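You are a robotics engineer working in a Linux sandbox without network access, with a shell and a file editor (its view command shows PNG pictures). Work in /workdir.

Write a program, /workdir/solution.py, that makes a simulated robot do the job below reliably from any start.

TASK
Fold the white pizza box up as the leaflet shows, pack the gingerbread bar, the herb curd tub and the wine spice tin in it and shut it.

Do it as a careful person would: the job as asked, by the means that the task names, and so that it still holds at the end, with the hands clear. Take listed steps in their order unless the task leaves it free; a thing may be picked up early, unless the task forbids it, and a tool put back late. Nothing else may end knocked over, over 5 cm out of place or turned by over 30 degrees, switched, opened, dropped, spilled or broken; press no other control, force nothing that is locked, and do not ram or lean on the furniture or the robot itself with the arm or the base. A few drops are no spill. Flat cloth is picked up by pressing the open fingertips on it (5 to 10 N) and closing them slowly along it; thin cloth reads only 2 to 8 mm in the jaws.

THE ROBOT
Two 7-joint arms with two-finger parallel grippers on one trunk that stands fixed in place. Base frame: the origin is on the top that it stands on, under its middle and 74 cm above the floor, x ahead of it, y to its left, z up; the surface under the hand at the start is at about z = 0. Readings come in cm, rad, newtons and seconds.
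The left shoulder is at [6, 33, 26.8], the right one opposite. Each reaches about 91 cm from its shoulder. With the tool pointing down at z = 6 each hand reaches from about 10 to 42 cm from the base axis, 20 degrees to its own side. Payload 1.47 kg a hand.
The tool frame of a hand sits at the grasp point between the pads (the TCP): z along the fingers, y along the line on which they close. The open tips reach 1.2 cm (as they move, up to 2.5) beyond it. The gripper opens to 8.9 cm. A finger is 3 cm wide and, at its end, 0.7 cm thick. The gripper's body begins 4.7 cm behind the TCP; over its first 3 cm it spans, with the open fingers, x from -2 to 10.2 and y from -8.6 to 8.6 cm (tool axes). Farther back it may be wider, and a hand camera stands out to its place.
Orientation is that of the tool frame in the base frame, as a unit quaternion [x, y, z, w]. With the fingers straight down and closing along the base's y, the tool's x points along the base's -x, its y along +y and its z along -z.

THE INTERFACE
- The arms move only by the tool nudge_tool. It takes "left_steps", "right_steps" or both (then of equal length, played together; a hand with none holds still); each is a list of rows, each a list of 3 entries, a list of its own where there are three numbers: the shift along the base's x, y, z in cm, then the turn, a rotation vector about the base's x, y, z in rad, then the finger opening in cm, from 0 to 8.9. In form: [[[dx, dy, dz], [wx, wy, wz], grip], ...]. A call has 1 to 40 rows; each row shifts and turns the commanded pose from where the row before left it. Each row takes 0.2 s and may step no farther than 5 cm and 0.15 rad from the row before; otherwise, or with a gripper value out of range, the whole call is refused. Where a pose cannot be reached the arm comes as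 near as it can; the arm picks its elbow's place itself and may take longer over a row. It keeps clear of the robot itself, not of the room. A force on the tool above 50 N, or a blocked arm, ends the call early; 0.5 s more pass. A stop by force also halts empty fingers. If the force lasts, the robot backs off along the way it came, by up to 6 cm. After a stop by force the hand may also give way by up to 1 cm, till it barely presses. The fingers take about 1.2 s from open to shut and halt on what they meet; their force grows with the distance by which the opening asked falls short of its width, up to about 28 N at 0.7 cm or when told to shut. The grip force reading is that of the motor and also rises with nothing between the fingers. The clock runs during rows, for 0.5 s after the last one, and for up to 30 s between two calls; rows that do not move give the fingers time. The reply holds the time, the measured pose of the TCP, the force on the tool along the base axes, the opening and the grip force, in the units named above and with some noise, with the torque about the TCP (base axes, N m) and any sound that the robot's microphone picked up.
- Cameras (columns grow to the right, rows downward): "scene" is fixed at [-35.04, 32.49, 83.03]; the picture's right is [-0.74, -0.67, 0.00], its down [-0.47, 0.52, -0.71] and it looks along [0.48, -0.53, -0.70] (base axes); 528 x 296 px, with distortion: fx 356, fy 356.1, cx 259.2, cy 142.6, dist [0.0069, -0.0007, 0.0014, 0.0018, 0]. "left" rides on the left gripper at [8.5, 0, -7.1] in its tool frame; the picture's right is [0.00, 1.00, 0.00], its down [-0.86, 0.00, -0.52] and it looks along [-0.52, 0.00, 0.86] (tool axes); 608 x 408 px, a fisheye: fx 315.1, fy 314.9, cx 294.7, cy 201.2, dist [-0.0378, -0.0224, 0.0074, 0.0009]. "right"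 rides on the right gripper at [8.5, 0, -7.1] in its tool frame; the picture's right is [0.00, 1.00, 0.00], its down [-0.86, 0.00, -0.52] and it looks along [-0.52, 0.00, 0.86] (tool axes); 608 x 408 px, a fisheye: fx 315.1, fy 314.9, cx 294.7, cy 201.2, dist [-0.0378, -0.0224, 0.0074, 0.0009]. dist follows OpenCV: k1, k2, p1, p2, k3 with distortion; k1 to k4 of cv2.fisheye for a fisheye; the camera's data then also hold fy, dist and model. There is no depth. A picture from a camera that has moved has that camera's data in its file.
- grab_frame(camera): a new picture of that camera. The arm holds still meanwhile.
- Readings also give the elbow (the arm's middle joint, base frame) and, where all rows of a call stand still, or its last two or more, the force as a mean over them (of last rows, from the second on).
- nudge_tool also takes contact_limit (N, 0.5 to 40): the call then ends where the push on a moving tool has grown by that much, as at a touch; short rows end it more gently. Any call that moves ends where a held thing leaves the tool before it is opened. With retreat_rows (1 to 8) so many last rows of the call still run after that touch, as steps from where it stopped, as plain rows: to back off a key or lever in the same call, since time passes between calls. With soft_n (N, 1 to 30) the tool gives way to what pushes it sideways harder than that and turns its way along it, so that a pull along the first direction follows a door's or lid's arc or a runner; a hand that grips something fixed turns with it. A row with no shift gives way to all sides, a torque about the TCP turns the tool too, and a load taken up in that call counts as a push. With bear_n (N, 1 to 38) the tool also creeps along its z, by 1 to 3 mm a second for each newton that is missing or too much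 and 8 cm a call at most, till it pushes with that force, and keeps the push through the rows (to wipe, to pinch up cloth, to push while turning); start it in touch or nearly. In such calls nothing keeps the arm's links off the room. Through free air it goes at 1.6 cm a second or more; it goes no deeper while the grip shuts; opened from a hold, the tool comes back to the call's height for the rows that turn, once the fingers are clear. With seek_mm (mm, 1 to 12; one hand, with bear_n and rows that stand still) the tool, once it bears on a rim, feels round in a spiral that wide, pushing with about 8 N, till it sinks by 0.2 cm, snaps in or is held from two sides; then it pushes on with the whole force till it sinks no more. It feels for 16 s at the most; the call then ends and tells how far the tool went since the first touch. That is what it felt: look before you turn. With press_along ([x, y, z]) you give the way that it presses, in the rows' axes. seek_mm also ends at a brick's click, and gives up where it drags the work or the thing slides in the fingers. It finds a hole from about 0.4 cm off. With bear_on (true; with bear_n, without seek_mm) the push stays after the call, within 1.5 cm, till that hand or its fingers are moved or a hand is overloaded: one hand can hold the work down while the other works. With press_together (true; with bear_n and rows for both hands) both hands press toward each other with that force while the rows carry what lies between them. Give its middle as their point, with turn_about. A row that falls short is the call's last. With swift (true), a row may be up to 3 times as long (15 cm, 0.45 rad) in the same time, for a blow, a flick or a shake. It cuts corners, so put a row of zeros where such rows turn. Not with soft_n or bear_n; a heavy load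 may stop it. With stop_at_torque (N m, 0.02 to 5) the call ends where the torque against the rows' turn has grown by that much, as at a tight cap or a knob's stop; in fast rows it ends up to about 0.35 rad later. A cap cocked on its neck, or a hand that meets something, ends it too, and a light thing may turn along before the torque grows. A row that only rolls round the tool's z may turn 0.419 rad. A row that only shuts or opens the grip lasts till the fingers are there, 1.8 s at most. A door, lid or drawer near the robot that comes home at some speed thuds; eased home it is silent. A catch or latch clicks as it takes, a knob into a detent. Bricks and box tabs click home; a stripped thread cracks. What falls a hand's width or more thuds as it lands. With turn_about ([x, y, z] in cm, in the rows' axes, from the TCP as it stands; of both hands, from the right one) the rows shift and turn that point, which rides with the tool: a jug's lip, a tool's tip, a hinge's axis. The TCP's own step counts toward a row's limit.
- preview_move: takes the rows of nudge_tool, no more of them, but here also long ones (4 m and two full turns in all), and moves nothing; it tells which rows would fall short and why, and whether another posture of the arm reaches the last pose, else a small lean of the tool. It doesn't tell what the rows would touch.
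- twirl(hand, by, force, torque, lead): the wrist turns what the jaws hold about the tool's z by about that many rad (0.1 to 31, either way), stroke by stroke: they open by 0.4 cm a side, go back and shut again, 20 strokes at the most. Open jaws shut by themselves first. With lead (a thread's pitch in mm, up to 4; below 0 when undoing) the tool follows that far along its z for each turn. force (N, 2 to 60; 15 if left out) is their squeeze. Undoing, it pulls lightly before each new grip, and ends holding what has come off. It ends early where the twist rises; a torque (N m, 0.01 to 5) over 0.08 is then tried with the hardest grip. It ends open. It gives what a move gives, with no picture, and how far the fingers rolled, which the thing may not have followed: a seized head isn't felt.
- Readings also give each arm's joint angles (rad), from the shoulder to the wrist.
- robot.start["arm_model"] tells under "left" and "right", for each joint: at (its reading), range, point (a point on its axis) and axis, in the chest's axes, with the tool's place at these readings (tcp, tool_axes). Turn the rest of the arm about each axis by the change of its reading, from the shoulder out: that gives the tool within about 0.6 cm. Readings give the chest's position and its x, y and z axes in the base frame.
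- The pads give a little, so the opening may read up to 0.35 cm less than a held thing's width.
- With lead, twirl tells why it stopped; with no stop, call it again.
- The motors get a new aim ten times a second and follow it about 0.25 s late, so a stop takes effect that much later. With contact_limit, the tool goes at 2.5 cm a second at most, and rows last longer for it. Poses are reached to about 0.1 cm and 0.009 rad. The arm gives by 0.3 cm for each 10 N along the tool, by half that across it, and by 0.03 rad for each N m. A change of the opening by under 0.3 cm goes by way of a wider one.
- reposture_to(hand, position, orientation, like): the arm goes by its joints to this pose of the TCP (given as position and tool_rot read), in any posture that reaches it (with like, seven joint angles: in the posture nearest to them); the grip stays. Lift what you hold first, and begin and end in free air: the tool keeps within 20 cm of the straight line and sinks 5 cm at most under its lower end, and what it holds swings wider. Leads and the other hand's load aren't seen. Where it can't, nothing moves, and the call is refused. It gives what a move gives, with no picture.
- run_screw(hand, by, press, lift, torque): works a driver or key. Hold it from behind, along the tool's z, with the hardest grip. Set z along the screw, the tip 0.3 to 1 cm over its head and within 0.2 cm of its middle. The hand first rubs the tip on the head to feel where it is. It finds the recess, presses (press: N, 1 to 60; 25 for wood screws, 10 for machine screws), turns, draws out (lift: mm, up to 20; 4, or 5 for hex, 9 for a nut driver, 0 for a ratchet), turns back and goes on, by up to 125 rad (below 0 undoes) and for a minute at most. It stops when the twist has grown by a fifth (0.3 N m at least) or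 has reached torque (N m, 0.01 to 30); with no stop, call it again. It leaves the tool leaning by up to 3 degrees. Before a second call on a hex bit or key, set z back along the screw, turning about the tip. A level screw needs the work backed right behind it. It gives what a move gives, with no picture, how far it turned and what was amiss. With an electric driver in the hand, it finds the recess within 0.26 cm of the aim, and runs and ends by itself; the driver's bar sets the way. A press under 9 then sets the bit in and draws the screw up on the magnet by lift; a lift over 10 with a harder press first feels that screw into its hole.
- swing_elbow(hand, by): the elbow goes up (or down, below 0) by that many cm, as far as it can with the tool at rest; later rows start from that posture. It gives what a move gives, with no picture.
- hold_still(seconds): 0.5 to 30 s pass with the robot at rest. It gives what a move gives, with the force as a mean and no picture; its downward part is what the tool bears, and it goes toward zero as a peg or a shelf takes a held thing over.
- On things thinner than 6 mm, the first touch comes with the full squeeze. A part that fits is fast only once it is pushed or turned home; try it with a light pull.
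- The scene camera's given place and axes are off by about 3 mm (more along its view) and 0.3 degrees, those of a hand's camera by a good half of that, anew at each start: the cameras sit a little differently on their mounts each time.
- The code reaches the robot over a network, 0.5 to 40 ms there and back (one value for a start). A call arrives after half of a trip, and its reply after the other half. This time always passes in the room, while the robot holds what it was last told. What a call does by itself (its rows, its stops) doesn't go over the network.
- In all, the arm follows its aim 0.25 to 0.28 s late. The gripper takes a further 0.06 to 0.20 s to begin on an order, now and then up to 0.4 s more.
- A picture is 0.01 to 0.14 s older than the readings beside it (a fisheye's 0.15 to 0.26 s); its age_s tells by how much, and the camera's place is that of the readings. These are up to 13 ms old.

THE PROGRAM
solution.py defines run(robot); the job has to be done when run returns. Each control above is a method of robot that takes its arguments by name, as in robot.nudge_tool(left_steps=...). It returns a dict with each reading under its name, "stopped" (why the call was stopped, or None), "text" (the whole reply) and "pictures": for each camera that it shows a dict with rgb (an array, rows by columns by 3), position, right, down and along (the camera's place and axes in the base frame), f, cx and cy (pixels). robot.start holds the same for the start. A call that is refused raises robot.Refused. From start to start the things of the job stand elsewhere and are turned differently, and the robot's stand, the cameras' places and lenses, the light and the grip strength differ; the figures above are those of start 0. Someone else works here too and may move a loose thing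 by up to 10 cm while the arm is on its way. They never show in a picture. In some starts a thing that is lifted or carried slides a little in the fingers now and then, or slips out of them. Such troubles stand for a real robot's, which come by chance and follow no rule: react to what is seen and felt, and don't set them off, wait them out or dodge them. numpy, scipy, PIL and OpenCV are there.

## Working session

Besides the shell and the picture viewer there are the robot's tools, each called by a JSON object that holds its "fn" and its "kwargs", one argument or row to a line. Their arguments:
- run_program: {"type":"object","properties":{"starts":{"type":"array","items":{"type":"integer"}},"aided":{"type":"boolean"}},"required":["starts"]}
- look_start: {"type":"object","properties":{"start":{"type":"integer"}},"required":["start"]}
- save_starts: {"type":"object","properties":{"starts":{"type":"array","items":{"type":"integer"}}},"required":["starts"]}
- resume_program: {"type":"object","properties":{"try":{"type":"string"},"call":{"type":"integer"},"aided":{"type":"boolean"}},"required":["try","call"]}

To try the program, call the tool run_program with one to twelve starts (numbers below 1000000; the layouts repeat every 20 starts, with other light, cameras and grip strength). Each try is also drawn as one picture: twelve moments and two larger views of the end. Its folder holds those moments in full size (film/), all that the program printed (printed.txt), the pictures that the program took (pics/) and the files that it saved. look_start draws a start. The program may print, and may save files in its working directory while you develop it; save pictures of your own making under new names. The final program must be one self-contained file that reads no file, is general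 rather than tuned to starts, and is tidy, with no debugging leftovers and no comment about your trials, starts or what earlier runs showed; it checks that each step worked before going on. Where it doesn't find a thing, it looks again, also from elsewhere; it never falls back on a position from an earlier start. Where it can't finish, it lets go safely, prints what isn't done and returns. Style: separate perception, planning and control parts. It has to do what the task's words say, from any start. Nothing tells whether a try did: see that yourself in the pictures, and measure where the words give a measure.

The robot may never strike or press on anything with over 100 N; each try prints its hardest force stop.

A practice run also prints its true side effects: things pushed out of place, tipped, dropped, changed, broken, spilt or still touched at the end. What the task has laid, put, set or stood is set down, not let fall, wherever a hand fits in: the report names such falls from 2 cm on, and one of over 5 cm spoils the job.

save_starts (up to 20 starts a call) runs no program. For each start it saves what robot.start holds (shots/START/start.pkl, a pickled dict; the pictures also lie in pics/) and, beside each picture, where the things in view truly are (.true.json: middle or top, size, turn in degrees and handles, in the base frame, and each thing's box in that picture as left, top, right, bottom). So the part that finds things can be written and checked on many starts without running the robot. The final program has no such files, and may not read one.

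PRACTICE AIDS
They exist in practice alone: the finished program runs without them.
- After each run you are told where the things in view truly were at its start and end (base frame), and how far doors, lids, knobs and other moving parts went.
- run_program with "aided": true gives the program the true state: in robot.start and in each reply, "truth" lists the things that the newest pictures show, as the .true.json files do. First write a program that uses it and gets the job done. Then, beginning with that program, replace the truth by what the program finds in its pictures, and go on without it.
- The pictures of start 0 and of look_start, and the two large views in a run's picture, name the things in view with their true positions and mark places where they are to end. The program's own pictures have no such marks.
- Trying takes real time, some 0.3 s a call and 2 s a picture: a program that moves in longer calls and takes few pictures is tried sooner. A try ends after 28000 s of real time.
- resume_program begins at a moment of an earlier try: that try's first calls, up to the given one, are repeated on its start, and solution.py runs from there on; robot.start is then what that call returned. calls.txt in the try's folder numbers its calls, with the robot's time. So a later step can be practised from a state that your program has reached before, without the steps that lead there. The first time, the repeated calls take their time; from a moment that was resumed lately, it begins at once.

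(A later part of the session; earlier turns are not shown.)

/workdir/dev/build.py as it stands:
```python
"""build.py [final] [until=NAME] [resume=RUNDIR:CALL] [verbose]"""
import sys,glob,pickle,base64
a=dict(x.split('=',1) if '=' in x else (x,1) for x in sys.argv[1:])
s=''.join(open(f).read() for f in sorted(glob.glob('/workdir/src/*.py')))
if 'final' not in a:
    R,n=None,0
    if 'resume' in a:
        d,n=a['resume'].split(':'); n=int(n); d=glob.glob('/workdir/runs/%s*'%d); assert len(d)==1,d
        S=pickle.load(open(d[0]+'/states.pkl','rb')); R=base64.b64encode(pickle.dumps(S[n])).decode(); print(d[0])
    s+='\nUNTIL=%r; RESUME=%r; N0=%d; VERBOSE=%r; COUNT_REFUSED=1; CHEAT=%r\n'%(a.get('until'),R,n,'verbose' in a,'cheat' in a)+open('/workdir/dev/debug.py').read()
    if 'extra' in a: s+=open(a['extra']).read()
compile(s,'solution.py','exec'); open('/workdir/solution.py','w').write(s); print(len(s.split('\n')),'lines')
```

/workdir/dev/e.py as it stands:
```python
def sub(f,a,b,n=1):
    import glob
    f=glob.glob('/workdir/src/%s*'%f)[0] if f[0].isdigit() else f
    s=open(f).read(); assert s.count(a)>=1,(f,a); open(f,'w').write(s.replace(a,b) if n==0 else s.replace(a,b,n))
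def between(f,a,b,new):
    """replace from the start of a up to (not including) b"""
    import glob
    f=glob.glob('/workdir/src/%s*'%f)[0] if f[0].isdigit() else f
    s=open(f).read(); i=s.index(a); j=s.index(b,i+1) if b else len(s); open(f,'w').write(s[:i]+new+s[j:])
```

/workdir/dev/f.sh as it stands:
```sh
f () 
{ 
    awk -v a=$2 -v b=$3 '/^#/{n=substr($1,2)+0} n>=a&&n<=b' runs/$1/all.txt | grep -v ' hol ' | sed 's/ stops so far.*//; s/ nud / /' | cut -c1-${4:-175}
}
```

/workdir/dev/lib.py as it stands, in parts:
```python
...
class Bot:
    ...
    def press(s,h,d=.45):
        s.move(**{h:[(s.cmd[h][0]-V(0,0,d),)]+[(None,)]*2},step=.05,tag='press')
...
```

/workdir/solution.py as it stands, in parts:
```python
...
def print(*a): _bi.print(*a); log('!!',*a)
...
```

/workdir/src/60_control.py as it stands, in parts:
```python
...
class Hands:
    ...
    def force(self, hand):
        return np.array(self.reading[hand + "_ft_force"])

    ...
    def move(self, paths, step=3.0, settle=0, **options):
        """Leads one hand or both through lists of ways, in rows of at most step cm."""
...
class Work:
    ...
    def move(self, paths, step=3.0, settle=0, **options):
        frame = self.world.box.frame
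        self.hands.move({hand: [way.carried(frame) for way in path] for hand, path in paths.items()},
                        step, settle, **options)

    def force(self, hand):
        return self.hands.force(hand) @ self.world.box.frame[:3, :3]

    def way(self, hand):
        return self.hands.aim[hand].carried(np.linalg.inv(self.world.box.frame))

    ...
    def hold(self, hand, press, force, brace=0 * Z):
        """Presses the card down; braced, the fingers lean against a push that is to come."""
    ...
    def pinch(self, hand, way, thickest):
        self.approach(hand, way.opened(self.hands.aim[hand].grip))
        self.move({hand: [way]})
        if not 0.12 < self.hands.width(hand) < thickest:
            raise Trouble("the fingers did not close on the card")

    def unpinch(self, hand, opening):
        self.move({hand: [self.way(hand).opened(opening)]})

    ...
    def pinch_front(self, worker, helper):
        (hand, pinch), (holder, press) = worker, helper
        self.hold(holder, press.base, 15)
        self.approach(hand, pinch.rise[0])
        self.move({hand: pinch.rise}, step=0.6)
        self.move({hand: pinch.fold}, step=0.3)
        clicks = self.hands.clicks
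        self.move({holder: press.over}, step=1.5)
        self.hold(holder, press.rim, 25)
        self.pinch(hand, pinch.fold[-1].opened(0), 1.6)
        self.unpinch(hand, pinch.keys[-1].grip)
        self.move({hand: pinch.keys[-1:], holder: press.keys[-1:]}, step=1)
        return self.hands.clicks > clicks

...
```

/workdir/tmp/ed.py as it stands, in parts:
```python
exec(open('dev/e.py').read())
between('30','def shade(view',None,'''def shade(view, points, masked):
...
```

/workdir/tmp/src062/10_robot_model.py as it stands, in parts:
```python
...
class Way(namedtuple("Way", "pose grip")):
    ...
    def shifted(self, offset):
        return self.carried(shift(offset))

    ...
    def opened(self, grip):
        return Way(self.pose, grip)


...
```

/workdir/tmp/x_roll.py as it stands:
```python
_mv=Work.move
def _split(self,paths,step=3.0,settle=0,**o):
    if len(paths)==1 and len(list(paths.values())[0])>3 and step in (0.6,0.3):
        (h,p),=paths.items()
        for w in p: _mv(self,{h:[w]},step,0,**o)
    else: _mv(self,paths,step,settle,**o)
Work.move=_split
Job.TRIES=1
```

{"fn": "resume_program", "kwargs": {
  "try": "079_start203",
  "call": 290,
  "aided": true
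}}

```text
start 203: the program ran to its end; ended at 710 s after 89 calls; force stops 0; side effects: none; picture: runs/084_start203/film.png
truly, at the start (base frame, cm): white pizza box middle [15.5, 2.5, 0.2], turned 175.0 degrees; gingerbread bar middle [37.1, -32.1, 1.0], turned 88.0 degrees; white pizza box inside top [15.4, 2.3, 0.3], turned 175.0 degrees; herb curd tub middle [19.5, 32.9, 1.3], turned 161.0 degrees; wine spice tin middle [31.3, 21.9, 1.1], turned -53.0 degrees; leaflet middle [49.0, 5.0, 13.3], turned -87.0 degrees; white pizza box left back ear middle [25.0, -9.3, 0.2], turned to 0.0 degrees (shut 90.0, open 0.0); white pizza box left side middle [26.0, 1.6, 0.2], turned to 0.0 degrees (shut 90.0, open 0.0); white pizza box left lid wing middle [23.2, -20.1, 0.2], turned to 0.0 degrees (shut 90.0, open 0.0); white pizza box left front ear middle [26.9, 12.8, 0.2], turned to -0.0 degrees (shut 90.0, open 0.0); white pizza box back wall middle [14.5, -8.5, 0.2], turned to -0.0 degrees (shut 90.0, open 0.0); white pizza box inner wall middle [16.8, 19.0, 0.2], turned to 0.0 degrees (shut 90.0, open 0.0); white pizza box lid middle [13.7, -19.0, 0.2], turned to 0.0 degrees (shut 90.0, open 0.0); white pizza box wall top middle [16.6, 16.3, 0.2], turned to -0.0 degrees (shut 90.0, open 0.0); white pizza box front wall middle [16.4, 13.6, 0.2], turned to -0.0 degrees (shut 90.0, open 0.0)
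truly, at the end (base frame, cm): white pizza box middle [24.0, 3.3, 0.2], turned -180.0 degrees; gingerbread bar middle [37.1, -32.1, 1.0], turned 88.0 degrees; white pizza box inside top [24.0, 3.1, 0.3], turned -180.0 degrees; herb curd tub middle [19.5, 32.9, 1.3], turned 161.0 degrees; wine spice tin middle [38.0, 42.0, 1.1], turned -22.0 degrees; white pizza box inner wall middle [24.0, 12.8, 5.5], turned to 75.6 degrees (shut 90.0, open 0.0); white pizza box right side middle [15.9, 3.3, 2.6], turned to 90.4 degrees (shut 90.0, open 0.0); white pizza box lid flap middle [24.1, -28.4, 0.2], turned to 0.1 degrees (shut 90.0, open 0.0); white pizza box right front ear middle [18.8, 11.7, 2.5], turned to 87.7 degrees (shut 90.0, open 0.0); white pizza box right back ear middle [18.6, -5.4, 2.5], turned to 82.6 degrees (shut 90.0, open 0.0); white pizza box front wall middle [24.0, 13.4, 2.1], turned to 52.1 degrees (shut 90.0, open 0.0); white pizza box left front ear middle [29.2, 11.8, 2.6], turned to 87.3 degrees (shut 90.0, open 0.0); white pizza box lid middle [24.1, -18.3, 0.2], turned to 0.0 degrees (shut 90.0, open 0.0); white pizza box left side middle [32.2, 3.3, 2.6], turned to 89.9 degrees (shut 90.0, open 0.0); white pizza box left back ear middle [29.5, -5.4, 2.6], turned to 82.4 degrees (shut 90.0, open 0.0); white pizza box left lid wing middle [33.7, -18.6, 0.2], turned to 0.0 degrees (shut 90.0, open 0.0)
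truly, parts that move: white pizza box left back ear turns from 90 (shut) to 0 (open) degrees: 0 at the start, 0 to 82.7 on the way, 82.4 at the end; white pizza box left side turns from 90 (shut) to 0 (open) degrees: 0 at the start, 0 to 90.4 on the way, 89.9 at the end; white pizza box left lid wing turns from 90 (shut) to 0 (open) degrees: 0 at the start, 0 to 0 on the way, 0 at the end; white pizza box left front ear turns from 90 (shut) to 0 (open) degrees: -0 at the start, -0 to 90 on the way, 87.3 at the end; white pizza box back wall turns from 90 (shut) to 0 (open) degrees: -0 at the start, -1.8 to 0.4 on the way, -0 at the end; white pizza box inner wall turns from 90 (shut) to 0 (open) degrees: 0 at the start, 0 to 127.3 on the way, 75.6 at the end; white pizza box lid turns from 90 (shut) to 0 (open) degrees: 0 at the start, -0.2 to 0 on the way, 0 at the end; white pizza box wall top turns from 90 (shut) to 0 (open) degrees: -0 at the start, -0 to 60.4 on the way, 30.7 at the end
Stopped, as rolling the front wall does not succeed. Not done: rolling the front wall, folding the back wall, folding the flap, folding the left wing, folding the right wing, packing the gingerbread bar, packing the herb curd tub, packing the wine spice tin, tucking the lid in, pressing the lid shut.
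```

```bash
cd /workdir && . dev/f.sh; f 084_start203 290 370 170 | tail -48
```

```text
#311 614 rep R(-9.70 30.00 35.53) w0.04 F(0 -0 -0) q[-0.6 -0.4  0.   2.   0.4  2.1  2.5] d(0.0 0.2 0)  
>>>   saw [ 26.4  -4.2 164.8] WT=57(26) IW=48(75)
>>>   slide L:SideGrip to [ 24.   4. 180.] c0.1+4.3 
#316 618 rep L(-8.13 0.04 8.14) w0.01 F(1 -0 1) q[ 0.9  0.2  0.   2.2 -0.   0.8  2.3] d(0.0 0.2 0)  
#317 620 L(-8.12 0.03 8.13) w3.51 F(1 -1 -1) d(0.0 0.2 0) FW=46 IW=75 LS=90 LFE=87 LBE=83 RS=90 RFE=87 RBE=83 
#322 624 L(-8.16 -0.02 2.27) w3.51 F(-1 1 -0) d(0.0 0.2 0) FW=46 WT=26 IW=75 LS=90 LFE=87 LBE=83 RS=90 RFE=87 RBE=83 
#323 626 L(-8.16 -0.03 2.26) w0.28 F(-0 0 1) d(0.0 0.3 0) FW=46 WT=26 IW=75 LS=90 LFE=87 LBE=83 RS=90 RFE=87 RBE=83 
#324 629 L(-3.42 -9.42 2.28) w0.28 F(0 -1 1) d(4.4 -7.0 15) FW=46 WT=26 IW=75 LS=90 LFE=87 LBE=83 RS=90 RFE=87 RBE=83 
#325 630 L(-8.16 -0.00 2.17) w3.03 F(-0 0 -0) d(-0.0 0.3 0) FW=46 WT=26 IW=75 LS=90 LFE=87 LBE=83 RS=90 RFE=87 RBE=83 
#326 631 L(-8.19 -0.09 9.10) w3.03 F(-0 -0 0) d(-0.0 0.3 0) FW=46 WT=26 IW=75 LS=90 LFE=87 LBE=83 RS=90 RFE=87 RBE=83 
#327 634 rep L(1.44 -1.46 34.72) w3.03 F(-0 1 1) q[ 1.  -0.9  0.   2.5  0.   1.1  1. ] d(-0.0 0.3 0)  
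#328 635 L(1.40 -1.45 34.65) w0.00 F(-1 1 -0) d(-0.0 0.3 0) FW=46 WT=26 IW=75 LS=90 LFE=87 LBE=83 RS=90 RFE=87 RBE=83 
#329 636 rep R(-1.27 34.02 35.90) w0.04 F(0 0 0) q[-0.5 -0.6  0.   2.2  0.5  2.   2.7] d(-0.0 0.3 0)  
>>>   saw [ 24.    3.9 180.5] WT=57(26) IW=48(75)
>>>   cast L:FrontPinch R:RimPress c4.1 
#334 640 rep L(-4.99 -10.43 8.36) w0.00 F(-1 0 1) q[ 0.6 -0.5  0.   2.9  0.1  0.7  0.5] d(0.0 0.2 -0)  
#335 642 L(-4.97 -10.49 9.61) w8.87 F(0 0 -1) d(0.0 0.2 -0) FW=46 IW=75 LS=90 LFE=87 LBE=83 RS=90 RFE=87 RBE=83 
#336 648 rep R(0.02 7.52 8.26) w0.04 F(-0 0 -0) q[ 1.  -0.2  0.   2.7  0.   0.7 -2.1] d(0.0 0.2 -0)  
#341 653 R(0.05 7.38 0.78) w0.04 F(-0 -0 0) d(0.0 0.2 -0) FW=46 WT=26 IW=75 LS=90 LFE=87 LBE=83 RS=90 RFE=87 RBE=83 
#342 655 R(0.03 7.42 0.28) w0.04 F(2 1 7) d(0.0 0.2 -0) FW=46 WT=26 IW=75 LS=90 LFE=87 LBE=83 RS=90 RFE=87 RBE=83 
#343 656 R(0.03 7.42 0.26) w0.04 F(2 1 14) d(0.0 0.2 -0) FW=46 WT=26 IW=75 LS=90 LFE=87 LBE=83 RS=90 RFE=87 RBE=83 
#344 660 L(-5.01 -10.58 1.58) w8.87 F(-0 0 1) R(0.02 7.42 0.26) w0.04 F(2 2 14) d(0.0 0.2 -0) FW=46 WT=26 IW=75 LS=90 LFE=87 LBE=83 RS=90 RFE=87 RBE=83 
#345 661 L(-5.01 -10.58 1.59) w8.87 F(1 0 -1) R(0.02 7.42 0.26) w0.04 F(3 2 14) d(0.0 0.2 -0) FW=46 WT=26 IW=75 LS=90 LFE=87 LBE=83 RS=90 RFE=87 RBE=83 
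#346 662 L(-5.02 -9.29 1.60) w8.87 F(0 -0 0) R(0.01 7.41 0.26) w0.04 F(3 2 14) d(0.0 0.2 -0) FW=46 WT=26 IW=75 LS=90 LFE=87 LBE=83 RS=90 RFE=87 RBE=83 
#347 663 L(-4.99 -8.61 2.51) w8.87 F(1 -0 -0) R(0.01 7.41 0.26) w0.04 F(2 1 13) d(0.0 0.2 -0) FW=46 WT=26 IW=75 LS=90 LFE=87 LBE=83 RS=90 RFE=87 RBE=83 
#348 664 L(-4.98 -7.79 3.47) w8.87 F(0 -0 -0) R(0.01 7.41 0.26) w0.04 F(3 1 14) d(0.0 0.2 -0) FW=46 WT=26 IW=75 LS=90 LFE=87 LBE=83 RS=90 RFE=87 RBE=83 
#349 665 L(-4.92 -6.72 4.11) w8.87 F(0 -1 2) R(0.01 7.41 0.26) w0.04 F(2 -0 14) d(0.0 0.2 -0) FW=57 WT=26 IW=75 LS=90 LFE=88 LBE=83 RS=90 RFE=88 RBE=83 
#350 666 L(-4.91 -5.65 4.48) w8.87 F(0 -1 1) R(0.01 7.41 0.26) w0.04 F(3 1 14) d(0.0 0.2 -0) FW=71 WT=26 IW=75 LS=90 LFE=88 LBE=83 RS=90 RFE=89 RBE=83 
#351 667 L(-4.94 -4.37 4.65) w8.87 F(-1 -2 -1) R(-0.00 7.41 0.26) w0.04 F(2 1 14) d(-0.1 0.2 -0) FW=87 WT=26 IW=75 LS=90 LFE=89 LBE=83 RS=90 RFE=90 RBE=83 
#352 669 L(-4.95 -4.52 5.71) w8.87 F(0 -2 -2) R(-0.00 7.41 0.27) w0.04 F(2 1 13) d(-0.1 0.2 -0) FW=86 WT=26 IW=75 LS=90 LFE=89 LBE=83 RS=90 RFE=89 RBE=83 
#353 670 L(-4.97 -5.09 5.52) w7.51 F(0 -1 -1) R(-0.01 7.41 0.26) w0.04 F(2 1 14) d(-0.1 0.2 -0) FW=88 WT=26 IW=75 LS=90 LFE=90 LBE=83 RS=90 RFE=90 RBE=83 
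#354 672 L(-5.02 -5.86 5.33) w6.06 F(-1 -2 1) R(-0.01 7.41 0.26) w0.04 F(2 1 12) d(-0.1 0.2 -0) FW=87 WT=26 IW=75 LS=90 LFE=89 LBE=83 RS=90 RFE=90 RBE=83 
#355 672 L(-4.92 -6.37 5.08) w4.99 F(-0 -2 -2) R(-0.01 7.41 0.26) w0.04 F(2 1 14) d(-0.1 0.2 -0) FW=87 WT=26 IW=75 LS=90 LFE=89 LBE=83 RS=90 RFE=90 RBE=83 
#356 674 L(-5.00 -6.90 5.00) w3.99 F(1 -1 -1) R(-0.02 7.41 0.26) w0.04 F(3 1 13) d(-0.1 0.2 -0) FW=86 WT=26 IW=75 LS=90 LFE=89 LBE=83 RS=90 RFE=89 RBE=83 
#357 674 L(-4.99 -7.17 4.93) w3.23 F(-1 -1 1) R(-0.02 7.41 0.26) w0.04 F(2 2 13) d(-0.1 0.2 -0) FW=87 WT=26 IW=75 LS=90 LFE=89 LBE=83 RS=90 RFE=90 RBE=83 
#358 676 L(-4.99 -7.24 3.54) w3.23 F(-1 -1 0) R(-0.02 7.41 0.26) w0.04 F(2 -0 13) d(-0.1 0.2 -0) FW=85 WT=32 IW=96 LS=90 LFE=89 LBE=83 RS=90 RFE=89 RBE=83 
#359 678 L(-5.00 -7.26 1.86) w2.97 F(0 0 1) R(-0.02 7.40 0.26) w0.04 F(2 2 12) d(-0.1 0.2 -0) FW=87 WT=37 IW=112 LS=90 LFE=90 LBE=83 RS=90 RFE=90 RBE=83 
#360 679 L(-4.91 -7.55 1.85) w2.31 F(-0 3 0) R(-0.03 7.39 0.25) w0.04 F(1 1 13) d(-0.1 0.2 -0) FW=89 WT=37 IW=119 LS=90 LFE=90 LBE=83 RS=90 RFE=90 RBE=83 
#361 680 L(-4.91 -7.80 1.77) w1.88 F(1 2 1) R(-0.03 7.37 0.25) w0.04 F(1 0 14) d(-0.1 0.2 -0) FW=90 WT=38 IW=125 LS=90 LFE=90 LBE=83 RS=90 RFE=90 RBE=83 
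#362 682 L(-4.93 -7.93 1.77) w1.53 F(0 5 -0) R(-0.06 7.27 0.28) w0.04 F(1 -1 12) d(-0.1 0.1 -0) FW=90 WT=40 IW=127 LS=90 LFE=90 LBE=83 RS=90 RFE=90 RBE=83 
#363 686 R(4.97 -8.28 8.14) w0.04 F(1 -1 -0) d(-0.1 -0.1 0) FW=90 WT=41 IW=127 LS=90 LFE=90 LBE=83 RS=90 RFE=90 RBE=83 
#364 687 R(5.06 -8.23 6.21) w0.04 F(-0 1 -0) d(-0.1 -0.1 0) FW=90 WT=41 IW=127 LS=90 LFE=90 LBE=83 RS=90 RFE=90 RBE=83 
#365 690 R(5.05 -8.45 5.92) w0.04 F(1 2 14) d(-0.1 0.0 -0) FW=90 WT=43 IW=125 BW=-1 LS=90 LFE=90 LBE=83 RS=90 RFE=90 RBE=83 
#366 691 R(5.06 -8.48 5.91) w0.04 F(1 3 20) d(-0.1 0.0 -0) FW=90 WT=45 IW=123 BW=-2 LS=90 LFE=90 LBE=83 RS=90 RFE=90 RBE=83 
#367 692 R(5.06 -8.54 5.89) w0.04 F(1 4 23) d(-0.1 0.0 -0) FW=90 WT=47 IW=122 BW=-2 LS=90 LFE=90 LBE=83 RS=90 RFE=90 RBE=83 
#368 693 L(-4.99 -8.11 1.76) w1.53 F(-1 -0 2) R(5.06 -8.55 5.89) w0.04 F(1 5 23) d(-0.1 0.0 -0) FW=90 WT=48 IW=121 BW=-2 LS=90 LFE=90 LBE=83 RS=90 RFE=90 RBE=83 
#369 695 L(-4.97 -8.21 1.77) w0.95 F(-1 -5 0) R(5.06 -8.39 5.82) w0.04 F(1 5 22) d(0.0 0.1 -2) FW=91 WT=58 IW=121 BW=-2 LS=90 LFE=90 LBE=83 RS=90 RFE=90 RBE=83 
#370 696 L(-5.00 -8.18 1.80) w2.37 F(-1 2 2) R(5.08 -8.58 5.82) w0.04 F(-1 1 20) d(-0.0 -0.0 -2) FW=89 WT=60 IW=105 BW=-2 LS=90 LFE=90 LBE=83 RS=90 RFE=90 RBE=83 
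```

```bash
cd /workdir && grep -l "click" runs/0[5-7]*/all.txt | tail -3; for r in $(grep -l "roll the front" runs/0[4-7]*/all.txt | tail -40); do grep -q "WT=8[0-9] IW=9" $r && echo $r; done | tail -4; r=$(for r in $(grep -l "roll the front" runs/0[4-7]*/all.txt); do grep -A45 "== roll the front" $r | grep -q "WT=8[0-9] IW=9" && echo $r; done | tail -1); echo $r; grep -A42 "== roll the front" $r | sed 's/LS=.*RBE=[0-9]*//' | cut -c1-170 | tail -28
```

```text
runs/079_start223/all.txt
runs/079_start237/all.txt
runs/079_start243/all.txt
runs/079_start217/all.txt
runs/079_start223/all.txt
runs/079_start237/all.txt
runs/079_start243/all.txt
runs/079_start243/all.txt
>>>   cast L:FrontRoll R:Press c1.5 
#284 532 rep L(4.48 -22.02 7.22) w0.01 F(1 -0 -0) q[ 0.5 -0.4 -0.   2.8  0.2  0.8  1.6] d(0.0 0.0 0)  
#285 536 rep R(-2.10 7.45 8.43) w0.00 F(-1 -1 0) q[ 0.6 -0.3  0.   2.7  0.3  0.9  0.7] d(0.0 0.0 0)  
#286 537 hol d(0.0 0.0 0)  
#290 541 nud R(-0.00 7.53 1.18) w0.00 F(1 1 -0) d(0.0 0.0 0) WT=4 IW=17  
#291 544 nud R(0.14 7.67 0.62) w0.00 F(4 3 18) d(0.0 0.0 0) WT=4 IW=17  
#292 546 nud R(0.10 7.70 0.60) w0.00 F(9 -5 26) d(-0.1 -0.0 0) WT=4 IW=17  
#293 547 nud R(0.07 7.72 0.60) w0.00 F(8 -4 27) d(-0.1 0.1 0) WT=4 IW=17  
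#294 548 nud R(0.02 7.73 0.57) w0.00 F(9 -3 32) d(-0.1 0.1 0) WT=4 IW=17  
#295 552 nud L(4.51 -22.02 0.30) w0.01 F(0 -1 1) R(-0.03 7.75 0.57) w0.00 F(7 -3 32) d(-0.2 0.0 0) WT=4 IW=17  
#296 559 nud L(1.03 -7.86 6.86) w0.01 F(1 -3 2) R(-0.09 7.85 0.57) w0.00 F(4 -2 33) d(-0.2 0.1 0) FW=91 WT=17 IW=37  
#297 562 nud L(0.78 -7.40 5.58) w0.01 F(4 1 15) R(-0.10 7.84 0.57) w0.00 F(4 -2 32) d(-0.2 0.1 0) FW=91 WT=39 IW=51  
#298 567 nud L(1.06 -4.49 0.29) w0.01 F(0 3 2) R(-0.11 7.85 0.57) w0.00 F(4 -1 31) d(-0.2 0.1 0) FW=89 WT=96 IW=62  
#299 568 nud L(0.96 -5.12 0.46) w0.01 F(-1 9 0) R(-0.13 7.72 0.58) w0.00 F(5 -3 31) d(-0.4 -0.0 0) FW=89 WT=85 IW=80  
#300 570 nud L(0.93 -5.79 0.52) w0.01 F(-0 10 2) R(-0.15 7.66 0.58) w0.00 F(3 -4 29) d(-0.4 -0.0 0) FW=89 WT=73 IW=99  
#301 572 nud L(0.92 -6.49 0.54) w0.01 F(1 11 -0) R(-0.16 7.61 0.59) w0.00 F(3 -6 30) d(-0.5 -0.1 -1) FW=90 WT=71 IW=109  
#302 573 nud L(0.91 -6.59 0.55) w0.01 F(-2 16 1) R(-0.21 7.53 0.58) w0.00 F(4 -6 28) d(-0.5 -0.1 -1) FW=90 WT=72 IW=108  
#303 574 nud L(0.79 -6.94 0.56) w0.01 F(-3 22 0) R(-0.27 7.25 0.57) w0.00 F(4 -12 24) d(-0.6 -0.6 -1) FW=90 WT=72 IW=108  
#304 578 nud L(0.04 -8.24 6.94) w0.01 F(-1 -0 0) R(-0.28 7.44 0.59) w0.00 F(1 -8 27) d(-0.6 -0.4 -1) FW=90 WT=74 IW=105  
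#305 580 nud L(-0.08 -8.16 5.13) w0.01 F(3 -1 10) R(-0.29 7.47 0.59) w0.00 F(0 -8 27) d(-0.6 -0.4 -1) FW=90 WT=82 IW=97  heard: click, click
#306 581 nud L(0.87 -8.25 8.06) w0.01 F(1 0 0) R(-0.29 7.48 0.59) w0.00 F(2 -8 27) d(-0.6 -0.4 -1) FW=90 WT=82 IW=97  
#307 583 nud R(-1.95 7.56 8.54) w0.00 F(-1 0 -0) d(-0.5 0.1 -1) FW=90 WT=82 IW=97  
#308 585 rep L(6.98 -5.07 35.17) w0.01 F(1 0 1) q[ 1.1 -0.9  0.   2.5  0.   1.   1.1] d(-0.5 0.1 -1)  
#309 588 rep R(-7.97 25.63 34.64) w0.00 F(-0 -0 -0) q[-0.4 -0.5  0.   2.2  0.3  2.   2.8] d(-0.5 0.1 -1)  
#310 589 hol d(-0.5 0.1 -1)  
>>>   saw [ 26.3  -4.4 164. ] FW=90(90) WT=82(82) IW=97(97)
>>> enough
>>> END cpu 127 real 728 FW=90 WT=82 IW=97 
```

```bash
cd /workdir && python3 - <<'E'
exec(open('dev/e.py').read())
sub('60','''        self.hold(holder, press.rim, 25)
        self.pinch(hand, pinch.fold[-1].opened(0), 1.6)
        self.unpinch(hand, pinch.keys[-1].grip)
''','''        self.hold(holder, press.rim, 38)
        for grip in (0, 1.5, 0, 1.5, pinch.keys[-1].grip):
            self.move({hand: [pinch.fold[-1].opened(grip)]}, settle=2)
            deeper = np.clip((40 - self.force(holder)[2]) / 45, 0, 0.3) * (0.3 * Y - Z)
            self.move({holder: [self.way(holder).shifted(deeper)]}, step=0.15, settle=2)
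''')
E
python3 dev/build.py verbose resume=079_start203:290 "until=lift the lid" extra=tmp/x_roll.py
```

```text
/workdir/runs/079_start203
2974 lines
```

{"fn": "resume_program", "kwargs": {
  "try": "079_start203",
  "call": 290,
  "aided": true
}}

```text
start 203: the program ran to its end; ended at 725 s after 99 calls; force stops 0; side effects: none; picture: runs/085_start203/film.png
truly, at the start (base frame, cm): white pizza box middle [15.5, 2.5, 0.2], turned 175.0 degrees; gingerbread bar middle [37.1, -32.1, 1.0], turned 88.0 degrees; white pizza box inside top [15.4, 2.3, 0.3], turned 175.0 degrees; herb curd tub middle [19.5, 32.9, 1.3], turned 161.0 degrees; wine spice tin middle [31.3, 21.9, 1.1], turned -53.0 degrees; leaflet middle [49.0, 5.0, 13.3], turned -87.0 degrees; white pizza box left back ear middle [25.0, -9.3, 0.2], turned to 0.0 degrees (shut 90.0, open 0.0); white pizza box left side middle [26.0, 1.6, 0.2], turned to 0.0 degrees (shut 90.0, open 0.0); white pizza box left lid wing middle [23.2, -20.1, 0.2], turned to 0.0 degrees (shut 90.0, open 0.0); white pizza box left front ear middle [26.9, 12.8, 0.2], turned to -0.0 degrees (shut 90.0, open 0.0); white pizza box back wall middle [14.5, -8.5, 0.2], turned to -0.0 degrees (shut 90.0, open 0.0); white pizza box inner wall middle [16.8, 19.0, 0.2], turned to 0.0 degrees (shut 90.0, open 0.0); white pizza box lid middle [13.7, -19.0, 0.2], turned to 0.0 degrees (shut 90.0, open 0.0); white pizza box wall top middle [16.6, 16.3, 0.2], turned to -0.0 degrees (shut 90.0, open 0.0); white pizza box front wall middle [16.4, 13.6, 0.2], turned to -0.0 degrees (shut 90.0, open 0.0)
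truly, at the end (base frame, cm): white pizza box middle [23.1, 3.6, 0.2], turned 180.0 degrees; gingerbread bar middle [37.1, -32.1, 1.0], turned 88.0 degrees; white pizza box inside top [23.1, 3.5, 0.3], turned 180.0 degrees; herb curd tub middle [19.5, 32.9, 1.3], turned 161.0 degrees; wine spice tin middle [38.0, 42.0, 1.1], turned -23.0 degrees; white pizza box wall top middle [23.1, 12.0, 4.9], turned to 92.5 degrees (shut 90.0, open 0.0); white pizza box right side middle [14.9, 3.7, 2.6], turned to 90.3 degrees (shut 90.0, open 0.0); white pizza box lid flap middle [22.8, -28.1, 0.2], turned to 0.0 degrees (shut 90.0, open 0.0); white pizza box inner wall middle [23.1, 11.6, 2.6], turned to 86.6 degrees (shut 90.0, open 0.0); white pizza box front wall middle [23.2, 12.3, 2.6], turned to 89.4 degrees (shut 90.0, open 0.0); white pizza box right back ear middle [17.5, -5.0, 2.5], turned to 82.8 degrees (shut 90.0, open 0.0); white pizza box left side middle [31.2, 3.6, 2.6], turned to 89.8 degrees (shut 90.0, open 0.0); white pizza box lid middle [22.9, -18.0, 0.2], turned to 0.0 degrees (shut 90.0, open 0.0); white pizza box left back ear middle [28.5, -5.1, 2.6], turned to 82.6 degrees (shut 90.0, open 0.0); white pizza box left lid wing middle [32.5, -18.4, 0.2], turned to 0.0 degrees (shut 90.0, open 0.0); white pizza box right lid wing middle [13.3, -18.2, 0.2], turned to 0.1 degrees (shut 90.0, open 0.0)
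truly, parts that move: white pizza box left back ear turns from 90 (shut) to 0 (open) degrees: 0 at the start, 0 to 82.7 on the way, 82.6 at the end; white pizza box left side turns from 90 (shut) to 0 (open) degrees: 0 at the start, 0 to 90.4 on the way, 89.8 at the end; white pizza box left lid wing turns from 90 (shut) to 0 (open) degrees: 0 at the start, 0 to 0 on the way, 0 at the end; white pizza box left front ear turns from 90 (shut) to 0 (open) degrees: -0 at the start, -0 to 90 on the way, 89.6 at the end; white pizza box back wall turns from 90 (shut) to 0 (open) degrees: -0 at the start, -2.2 to 0.4 on the way, -0 at the end; white pizza box inner wall turns from 90 (shut) to 0 (open) degrees: 0 at the start, 0 to 127.4 on the way, 86.6 at the end; white pizza box lid turns from 90 (shut) to 0 (open) degrees: 0 at the start, -0.2 to 0 on the way, 0 at the end; white pizza box wall top turns from 90 (shut) to 0 (open) degrees: -0 at the start, -0 to 94.1 on the way, 92.5 at the end
```

```bash
cd /workdir && . dev/f.sh; f 085_start203 361 400 190 | sed 's/LS=.*RBE=[0-9]*//' | tail -30
```

```text
#361 679 L(-4.95 -7.54 1.78) w2.09 F(-1 2 0) R(-0.03 7.35 0.27) w0.04 F(1 1 13) d(0.0 0.2 -0) FW=89 WT=37 IW=122  
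#362 680 L(-4.96 -7.78 1.78) w1.77 F(0 1 -0) d(0.0 0.2 -0) FW=90 WT=37 IW=127  stopped in row 1 (left hand): the held thing left the tool; the commande
>>> STOP stopped in row 1 (left hand): the held thing left the tool; the commanded pose is now the measured one
#363 682 L(-5.02 -7.77 1.78) w1.87 F(-1 2 -0) R(-0.06 7.31 0.27) w0.04 F(1 -2 12) d(0.0 0.1 -0) FW=90 WT=37 IW=125  
#364 683 L(-5.03 -7.95 1.72) w1.52 F(1 4 0) R(-0.09 7.29 0.27) w0.04 F(0 -0 12) d(0.0 0.1 -0) FW=90 WT=40 IW=127  
#365 687 R(4.90 -8.27 8.14) w0.04 F(-1 0 0) d(0.0 0.0 -0) FW=90 WT=41 IW=127  
#366 689 R(4.87 -8.19 6.17) w0.04 F(-1 0 -0) d(0.0 0.0 -0) FW=90 WT=42 IW=126  
#367 692 R(4.92 -8.46 5.91) w0.04 F(0 2 20) d(0.1 -0.0 -0) FW=90 WT=45 IW=124 BW=-1  
#368 694 R(4.92 -8.49 5.86) w0.04 F(-2 4 26) d(0.1 -0.0 -1) FW=90 WT=54 IW=117 BW=-2  
#369 695 R(4.95 -8.43 5.83) w0.04 F(-0 2 5) d(0.2 -0.0 -1) FW=89 WT=65 IW=107  stopped in row 5 (left hand): the held thing left the tool; the commande
>>> STOP stopped in row 5 (left hand): the held thing left the tool; the commanded pose is now the measured one
#370 696 L(-4.98 -8.25 1.74) w1.44 F(-2 -1 -3) R(4.95 -8.62 5.71) w0.04 F(1 5 33) d(0.2 -0.1 -1) FW=89 WT=71 IW=103 BW=-2  
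#371 698 L(-4.93 -8.30 1.76) w0.96 F(-1 -5 1) R(4.98 -8.48 5.70) w0.04 F(0 8 36) d(0.2 -0.0 -1) FW=90 WT=71 IW=109 BW=-1  
#372 699 L(-4.93 -8.30 1.75) w0.96 F(-1 -5 0) R(4.98 -8.49 5.70) w0.04 F(1 9 36) d(0.2 -0.1 -1) FW=90 WT=71 IW=109 BW=-1  
#373 701 L(-4.90 -8.32 1.74) w1.50 F(-0 0 -0) R(4.97 -8.68 5.57) w0.04 F(1 3 30) d(0.2 -0.1 -1) FW=89 WT=84 IW=95 BW=-2  heard: click, click
#374 702 R(4.98 -8.72 5.54) w0.04 F(-2 3 33) d(0.3 -0.1 -1) FW=90 WT=87 IW=94 BW=-2  
#375 704 L(-4.89 -8.36 1.77) w0.98 F(-1 -3 0) R(5.01 -8.52 5.53) w0.04 F(-1 6 36) d(0.3 -0.1 -1) FW=90 WT=87 IW=93 BW=-1  
#376 705 R(5.01 -8.54 5.52) w0.04 F(-0 8 39) d(0.3 -0.1 -1) FW=90 WT=87 IW=93 BW=-1  
#377 707 L(-4.90 -8.28 1.73) w1.47 F(-0 -1 -0) R(5.00 -8.70 5.49) w0.04 F(-1 3 35) d(0.3 -0.1 -2) FW=89 WT=90 IW=90 BW=-2  
#378 708 R(5.00 -8.67 5.48) w0.04 F(-1 2 36) d(0.3 -0.1 -2) FW=90 WT=91 IW=90 BW=-2  
#379 709 L(-4.92 -8.27 1.74) w2.24 F(-0 -0 -0) R(5.01 -8.69 5.48) w0.04 F(-1 2 35) d(0.3 -0.2 -2) FW=90 WT=91 IW=89 BW=-2  
#380 711 R(5.00 -8.80 5.46) w0.04 F(-1 2 38) d(0.3 -0.2 -2) FW=90 WT=94 IW=86 BW=-2  
#381 713 L(-4.95 -7.77 7.80) w2.24 F(0 -1 -0) R(7.90 -8.39 13.08) w0.04 F(-0 0 -0) d(0.9 0.4 -0) FW=89 WT=92 IW=87  
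#382 719 rep R(1.34 5.71 27.38) w0.04 F(0 1 0) q[ 0.8 -1.  -0.   2.9  0.8  0.7 -1.5] d(0.9 0.4 -0)  
#383 721 rep R(0.08 33.50 32.29) w0.04 F(0 0 0) q[-0.7 -0.8 -0.1  2.5  0.6  2.  -2.2] d(0.9 0.4 -0)  
#384 723 rep L(5.03 0.49 34.02) w2.24 F(-0 -0 0) q[ 1.3 -0.9 -0.   2.5 -0.2  1.1  1.4] d(0.9 0.4 -0)  
#385 724 L(5.03 0.43 34.06) w0.00 F(0 0 -0) d(0.9 0.4 -0) FW=89 WT=92 IW=87  
>>>   saw [ 23.1   3.9 179.8] moved [-0.9 -0.1 -0.5] FW=90(89) WT=82(92) IW=97(87)
>>> enough
>>> END cpu 58 real 214 FW=89 WT=92 IW=87 
```

```bash
cd /workdir && python3 - <<'E'
exec(open('dev/e.py').read())
sub('60','''        for grip in (0, 1.5, 0, 1.5, pinch.keys[-1].grip):
            self.move({hand: [pinch.fold[-1].opened(grip)]}, settle=2)
            deeper = np.clip((40 - self.force(holder)[2]) / 45, 0, 0.3) * (0.3 * Y - Z)
            self.move({holder: [self.way(holder).shifted(deeper)]}, step=0.15, settle=2)
''','''        for grip in 3 * (0, 1.5):
            self.move({hand: [pinch.fold[-1].opened(grip)]}, settle=2)
            if self.hands.clicks > clicks:
                break
            deeper = np.clip((40 - self.force(holder)[2]) / 45, 0, 0.3) * (0.3 * Y - Z)
            self.move({holder: [self.way(holder).shifted(deeper)]}, step=0.15, settle=2)
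        self.unpinch(hand, pinch.keys[-1].grip)
        self.move({holder: press.over[-1:]}, step=0.5)
''')
E
grep -n "def pinch_front" -A22 src/60_control.py; python3 dev/build.py final; awk 'length>120' solution.py | head; python3 - <<'E'
import ast,re
s=open('/workdir/solution.py').read(); t=ast.parse(s)
names=[n.name for n in ast.walk(t) if isinstance(n,(ast.FunctionDef,ast.ClassDef))]
print([n for n in names if len(re.findall(r'\b'+n+r'\b',s))<2])
E
cp solution.py tmp/final_v3.py
```

```text
392:    def pinch_front(self, worker, helper):
393-        (hand, pinch), (holder, press) = worker, helper
394-        self.hold(holder, press.base, 15)
395-        self.approach(hand, pinch.rise[0])
396-        self.move({hand: pinch.rise}, step=0.6)
397-        self.move({hand: pinch.fold}, step=0.3)
398-        clicks = self.hands.clicks
399-        self.move({holder: press.over}, step=1.5)
400-        self.hold(holder, press.rim, 38)
401-        for grip in 3 * (0, 1.5):
402-            self.move({hand: [pinch.fold[-1].opened(grip)]}, settle=2)
403-            if self.hands.clicks > clicks:
404-                break
405-            deeper = np.clip((40 - self.force(holder)[2]) / 45, 0, 0.3) * (0.3 * Y - Z)
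406-            self.move({holder: [self.way(holder).shifted(deeper)]}, step=0.15, settle=2)
407-        self.unpinch(hand, pinch.keys[-1].grip)
408-        self.move({holder: press.over[-1:]}, step=0.5)
409-        self.move({hand: pinch.keys[-1:], holder: press.keys[-1:]}, step=1)
410-        return self.hands.clicks > clicks
411-
412-    def lift_lid(self, worker, helper):
413-        (hand, grip), (holder, tray) = worker, helper
414-        self.pinch(holder, tray.grasp, 1.4)
2822 lines
[]
```

{"fn": "run_program", "kwargs": {
  "starts": [303,317,315,302,306,307,308,310,312,314,316,319]
}}

```text
start 303: the program ran to its end; ended at 1209 s after 694 calls; force stops 0; side effects: none; picture: runs/086_start303/film.png
truly, at the start (base frame, cm): white pizza box middle [15.5, 2.5, 0.2], turned 175.0 degrees; gingerbread bar middle [37.1, -32.1, 1.0], turned 88.0 degrees; white pizza box inside top [15.4, 2.4, 0.3], turned 175.0 degrees; herb curd tub middle [19.5, 32.9, 1.3], turned 161.0 degrees; wine spice tin middle [31.3, 21.9, 1.1], turned -53.0 degrees; leaflet middle [49.0, 5.1, 13.3], turned -87.0 degrees; white pizza box left back ear middle [25.1, -9.3, 0.2], turned to 0.0 degrees (shut 90.0, open 0.0); white pizza box left side middle [26.0, 1.6, 0.2], turned to 0.0 degrees (shut 90.0, open 0.0); white pizza box left lid wing middle [23.2, -20.1, 0.2], turned to 0.0 degrees (shut 90.0, open 0.0); white pizza box left front ear middle [26.9, 12.9, 0.2], turned to -0.0 degrees (shut 90.0, open 0.0); white pizza box inner wall middle [16.8, 19.0, 0.2], turned to 0.0 degrees (shut 90.0, open 0.0); white pizza box wall top middle [16.6, 16.3, 0.2], turned to -0.0 degrees (shut 90.0, open 0.0); white pizza box back wall middle [14.5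, -8.5, 0.2], turned to -0.0 degrees (shut 90.0, open 0.0); white pizza box front wall middle [16.4, 13.6, 0.2], turned to -0.0 degrees (shut 90.0, open 0.0); white pizza box lid middle [13.7, -19.0, 0.2], turned to 0.0 degrees (shut 90.0, open 0.0); white pizza box lid flap middle [12.8, -29.1, 0.2], turned to 0.0 degrees (shut 90.0, open 0.0)
truly, at the end (base frame, cm): white pizza box wall top middle [26.3, 8.7, 5.0], turned to 83.6 degrees (shut 90.0, open 0.0); white pizza box lid flap middle [26.3, 8.0, 3.2], turned to 89.1 degrees (shut 90.0, open 0.0); white pizza box front wall middle [26.3, 9.1, 2.6], turned to 89.4 degrees (shut 90.0, open 0.0); white pizza box inner wall middle [26.3, 8.4, 2.7], turned to 95.5 degrees (shut 90.0, open 0.0); white pizza box lid middle [25.9, -0.2, 5.1], turned to 90.7 degrees (shut 90.0, open 0.0); white pizza box back wall middle [25.5, -8.3, 2.6], turned to 88.5 degrees (shut 90.0, open 0.0); leaflet middle [49.0, 5.1, 13.3], turned -87.0 degrees; white pizza box right lid wing middle [18.2, 0.5, 3.2], turned to 87.8 degrees (shut 90.0, open 0.0); white pizza box right side middle [17.8, 0.8, 2.6], turned to 89.7 degrees (shut 90.0, open 0.0); white pizza box left side middle [34.1, 0.0, 2.6], turned to 89.1 degrees (shut 90.0, open 0.0)
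truly, parts that move: white pizza box left back ear turns from 90 (shut) to 0 (open) degrees: 0 at the start, -78.8 to 156.8 on the way, 89.5 at the end; white pizza box left side turns from 90 (shut) to 0 (open) degrees: 0 at the start, 0 to 161.5 on the way, 89.1 at the end; white pizza box left lid wing turns from 90 (shut) to 0 (open) degrees: 0 at the start, 0 to 124.8 on the way, 87.5 at the end; white pizza box left front ear turns from 90 (shut) to 0 (open) degrees: -0 at the start, -78.8 to 160.6 on the way, 89.6 at the end; white pizza box inner wall turns from 90 (shut) to 0 (open) degrees: 0 at the start, 0 to 108.1 on the way, 95.5 at the end; white pizza box wall top turns from 90 (shut) to 0 (open) degrees: -0 at the start, -0 to 97.4 on the way, 83.6 at the end; white pizza box back wall turns from 90 (shut) to 0 (open) degrees: -0 at the start, -2.7 to 90.5 on the way, 88.5 at the end; white pizza box front wall turns from 90 (shut) to 0 (open) degrees: -0 at the start, -0 to 90.5 on the way, 89.4 at the end

start 317: the program ran to its end; ended at 1213 s after 711 calls; force stops 0; side effects: none; picture: runs/086_start317/film.png
truly, at the start (base frame, cm): white pizza box middle [21.7, 3.0, 0.2], turned 161.0 degrees; gingerbread bar middle [20.9, -34.7, 1.0], turned -160.0 degrees; white pizza box inside top [21.6, 2.9, 0.3], turned 161.0 degrees; herb curd tub middle [20.2, 30.1, 1.3], turned -141.0 degrees; wine spice tin middle [36.3, 32.5, 1.1], turned 21.0 degrees; leaflet middle [47.4, -6.3, 13.3], turned -92.0 degrees; white pizza box left side middle [31.7, -0.3, 0.2], turned to 0.0 degrees (shut 90.0, open 0.0); white pizza box left back ear middle [28.1, -10.8, 0.2], turned to 0.0 degrees (shut 90.0, open 0.0);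 white pizza box left front ear middle [35.3, 10.3, 0.2], turned to -0.0 degrees (shut 90.0, open 0.0); white pizza box back wall middle [18.1, -7.4, 0.2], turned to -0.0 degrees (shut 90.0, open 0.0); white pizza box inner wall middle [27.0, 18.7, 0.2], turned to 0.0 degrees (shut 90.0, open 0.0); white pizza box front wall middle [25.2, 13.5, 0.2], turned to -0.0 degrees (shut 90.0, open 0.0); white pizza box left lid wing middle [23.7, -20.8, 0.2], turned to 0.0 degrees (shut 90.0, open 0.0); white pizza box wall top middle [26.1, 16.1, 0.2], turned to -0.0 degrees (shut 90.0, open 0.0); white pizza box lid middle [14.7, -17.4, 0.2], turned to 0.0 degrees (shut 90.0, open 0.0); white pizza box right side middle [11.6, 6.4, 0.2], turned to 0.0 degrees (shut 90.0, open 0.0)
truly, at the end (base frame, cm): white pizza box wall top middle [24.2, 14.8, 5.0], turned to 81.6 degrees (shut 90.0, open 0.0); white pizza box lid flap middle [24.2, 14.0, 3.3], turned to 90.4 degrees (shut 90.0, open 0.0); white pizza box front wall middle [24.2, 15.1, 2.6], turned to 89.5 degrees (shut 90.0, open 0.0); white pizza box inner wall middle [24.2, 14.4, 2.7], turned to 97.4 degrees (shut 90.0, open 0.0); white pizza box lid middle [24.6, 5.9, 5.1], turned to 89.5 degrees (shut 90.0, open 0.0); white pizza box back wall middle [24.9, -2.2, 2.6], turned to 89.5 degrees (shut 90.0, open 0.0); leaflet middle [47.4, -6.3, 13.3], turned -92.0 degrees; white pizza box right lid wing middle [16.8, 5.9, 3.2], turned to 87.6 degrees (shut 90.0, open 0.0); white pizza box left side middle [32.7, 6.8, 2.6], turned to 89.4 degrees (shut 90.0, open 0.0); white pizza box right side middle [16.4, 6.1, 2.6], turned to 89.0 degrees (shut 90.0, open 0.0)
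truly, parts that move: white pizza box left side turns from 90 (shut) to 0 (open) degrees: 0 at the start, 0 to 161.1 on the way, 89.4 at the end; white pizza box left back ear turns from 90 (shut) to 0 (open) degrees: 0 at the start, -78.7 to 160.1 on the way, 89.5 at the end; white pizza box left front ear turns from 90 (shut) to 0 (open) degrees: -0 at the start, -78.7 to 163.1 on the way, 89.6 at the end; white pizza box back wall turns from 90 (shut) to 0 (open) degrees: -0 at the start, -0.2 to 90.5 on the way, 89.5 at the end; white pizza box inner wall turns from 90 (shut) to 0 (open) degrees: 0 at the start, 0 to 108.1 on the way, 97.4 at the end; white pizza box front wall turns from 90 (shut) to 0 (open) degrees: -0 at the start, -0 to 90.6 on the way, 89.5 at the end; white pizza box left lid wing turns from 90 (shut) to 0 (open) degrees: 0 at the start, 0 to 123.9 on the way, 87.6 at the end; white pizza box wall top turns from 90 (shut) to 0 (open) degrees: -0 at the start, -0 to 97.2 on the way, 81.6 at the end

start 315: the program ran to its end; ended at 1558 s after 840 calls; force stops 0; side effects: none; picture: runs/086_start315/film.png
truly, at the start (base frame, cm): white pizza box middle [12.1, -15.9, 0.2], turned -177.0 degrees; gingerbread bar middle [24.1, -55.1, 1.0], turned 142.0 degrees; white pizza box inside top [12.1, -16.1, 0.3], turned -177.0 degrees; herb curd tub middle [24.0, 20.5, 1.3], turned 103.0 degrees; wine spice tin middle [23.3, 12.0, 1.1], turned -163.0 degrees; leaflet middle [42.8, -24.2, 13.3], turned -85.0 degrees; white pizza box left lid wing middle [22.8, -37.3, 0.2], turned to 0.0 degrees (shut 90.0, open 0.0); white pizza box left front ear middle [22.0, -4.1, 0.2], turned to -0.0 degrees (shut 90.0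, open 0.0); white pizza box lid flap middle [13.9, -47.6, 0.2], turned to 0.0 degrees (shut 90.0, open 0.0); white pizza box left side middle [22.6, -15.3, 0.2], turned to 0.0 degrees (shut 90.0, open 0.0); white pizza box left back ear middle [23.2, -26.3, 0.2], turned to 0.0 degrees (shut 90.0, open 0.0); white pizza box lid middle [13.3, -37.5, 0.2], turned to 0.0 degrees (shut 90.0, open 0.0)
truly, at the end (base frame, cm): white pizza box left lid wing middle [33.6, 31.5, 3.2], turned to 87.7 degrees (shut 90.0, open 0.0); white pizza box right lid wing middle [32.2, 16.0, 3.2], turned to 87.6 degrees (shut 90.0, open 0.0); white pizza box left side middle [33.4, 31.9, 2.6], turned to 89.7 degrees (shut 90.0, open 0.0); white pizza box right side middle [32.0, 15.6, 2.6], turned to 89.1 degrees (shut 90.0, open 0.0); white pizza box lid middle [33.2, 23.7, 5.1], turned to 90.2 degrees (shut 90.0, open 0.0); leaflet middle [42.9, -24.3, 13.3], turned -85.0 degrees; white pizza box wall top middle [24.4, 24.4, 5.0], turned to 82.1 degrees (shut 90.0, open 0.0); white pizza box inner wall middle [24.7, 24.4, 2.7], turned to 97.0 degrees (shut 90.0, open 0.0); white pizza box front wall middle [24.0, 24.5, 2.6], turned to 89.5 degrees (shut 90.0, open 0.0); white pizza box back wall middle [41.3, 23.0, 2.6], turned to 89.1 degrees (shut 90.0, open 0.0); pressing bar middle [28.0, 74.0, 0.8], turned -88.0 degrees; wooden follower middle [20.0, 73.0, 2.0], turned -90.0 degrees
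truly, parts that move: white pizza box left lid wing turns from 90 (shut) to 0 (open) degrees: 0 at the start, 0 to 124.5 on the way, 87.7 at the end; white pizza box left front ear turns from 90 (shut) to 0 (open) degrees: -0 at the start, -77.9 to 160.3 on the way, 89.6 at the end; white pizza box lid flap turns from 90 (shut) to 0 (open) degrees: 0 at the start, -9.3 to 124.4 on the way, 89.7 at the end; white pizza box left side turns from 90 (shut) to 0 (open) degrees: 0 at the start, 0 to 160.8 on the way, 89.7 at the end; white pizza box left back ear turns from 90 (shut) to 0 (open) degrees: 0 at the start, -77.8 to 161.4 on the way, 89.5 at the end; white pizza box lid turns from 90 (shut) to 0 (open) degrees: 0 at the start, -1.5 to 90.2 on the way, 90.2 at the end; white pizza box inner wall turns from 90 (shut) to 0 (open) degrees: 0 at the start, 0 to 106.6 on the way, 97 at the end; white pizza box front wall turns from 90 (shut) to 0 (open) degrees: -0 at the start, -0 to 90 on the way, 89.5 at the end

start 302: the program ran to its end; ended at 1182 s after 674 calls; force stops 0; side effects: none; picture: runs/086_start302/film.png
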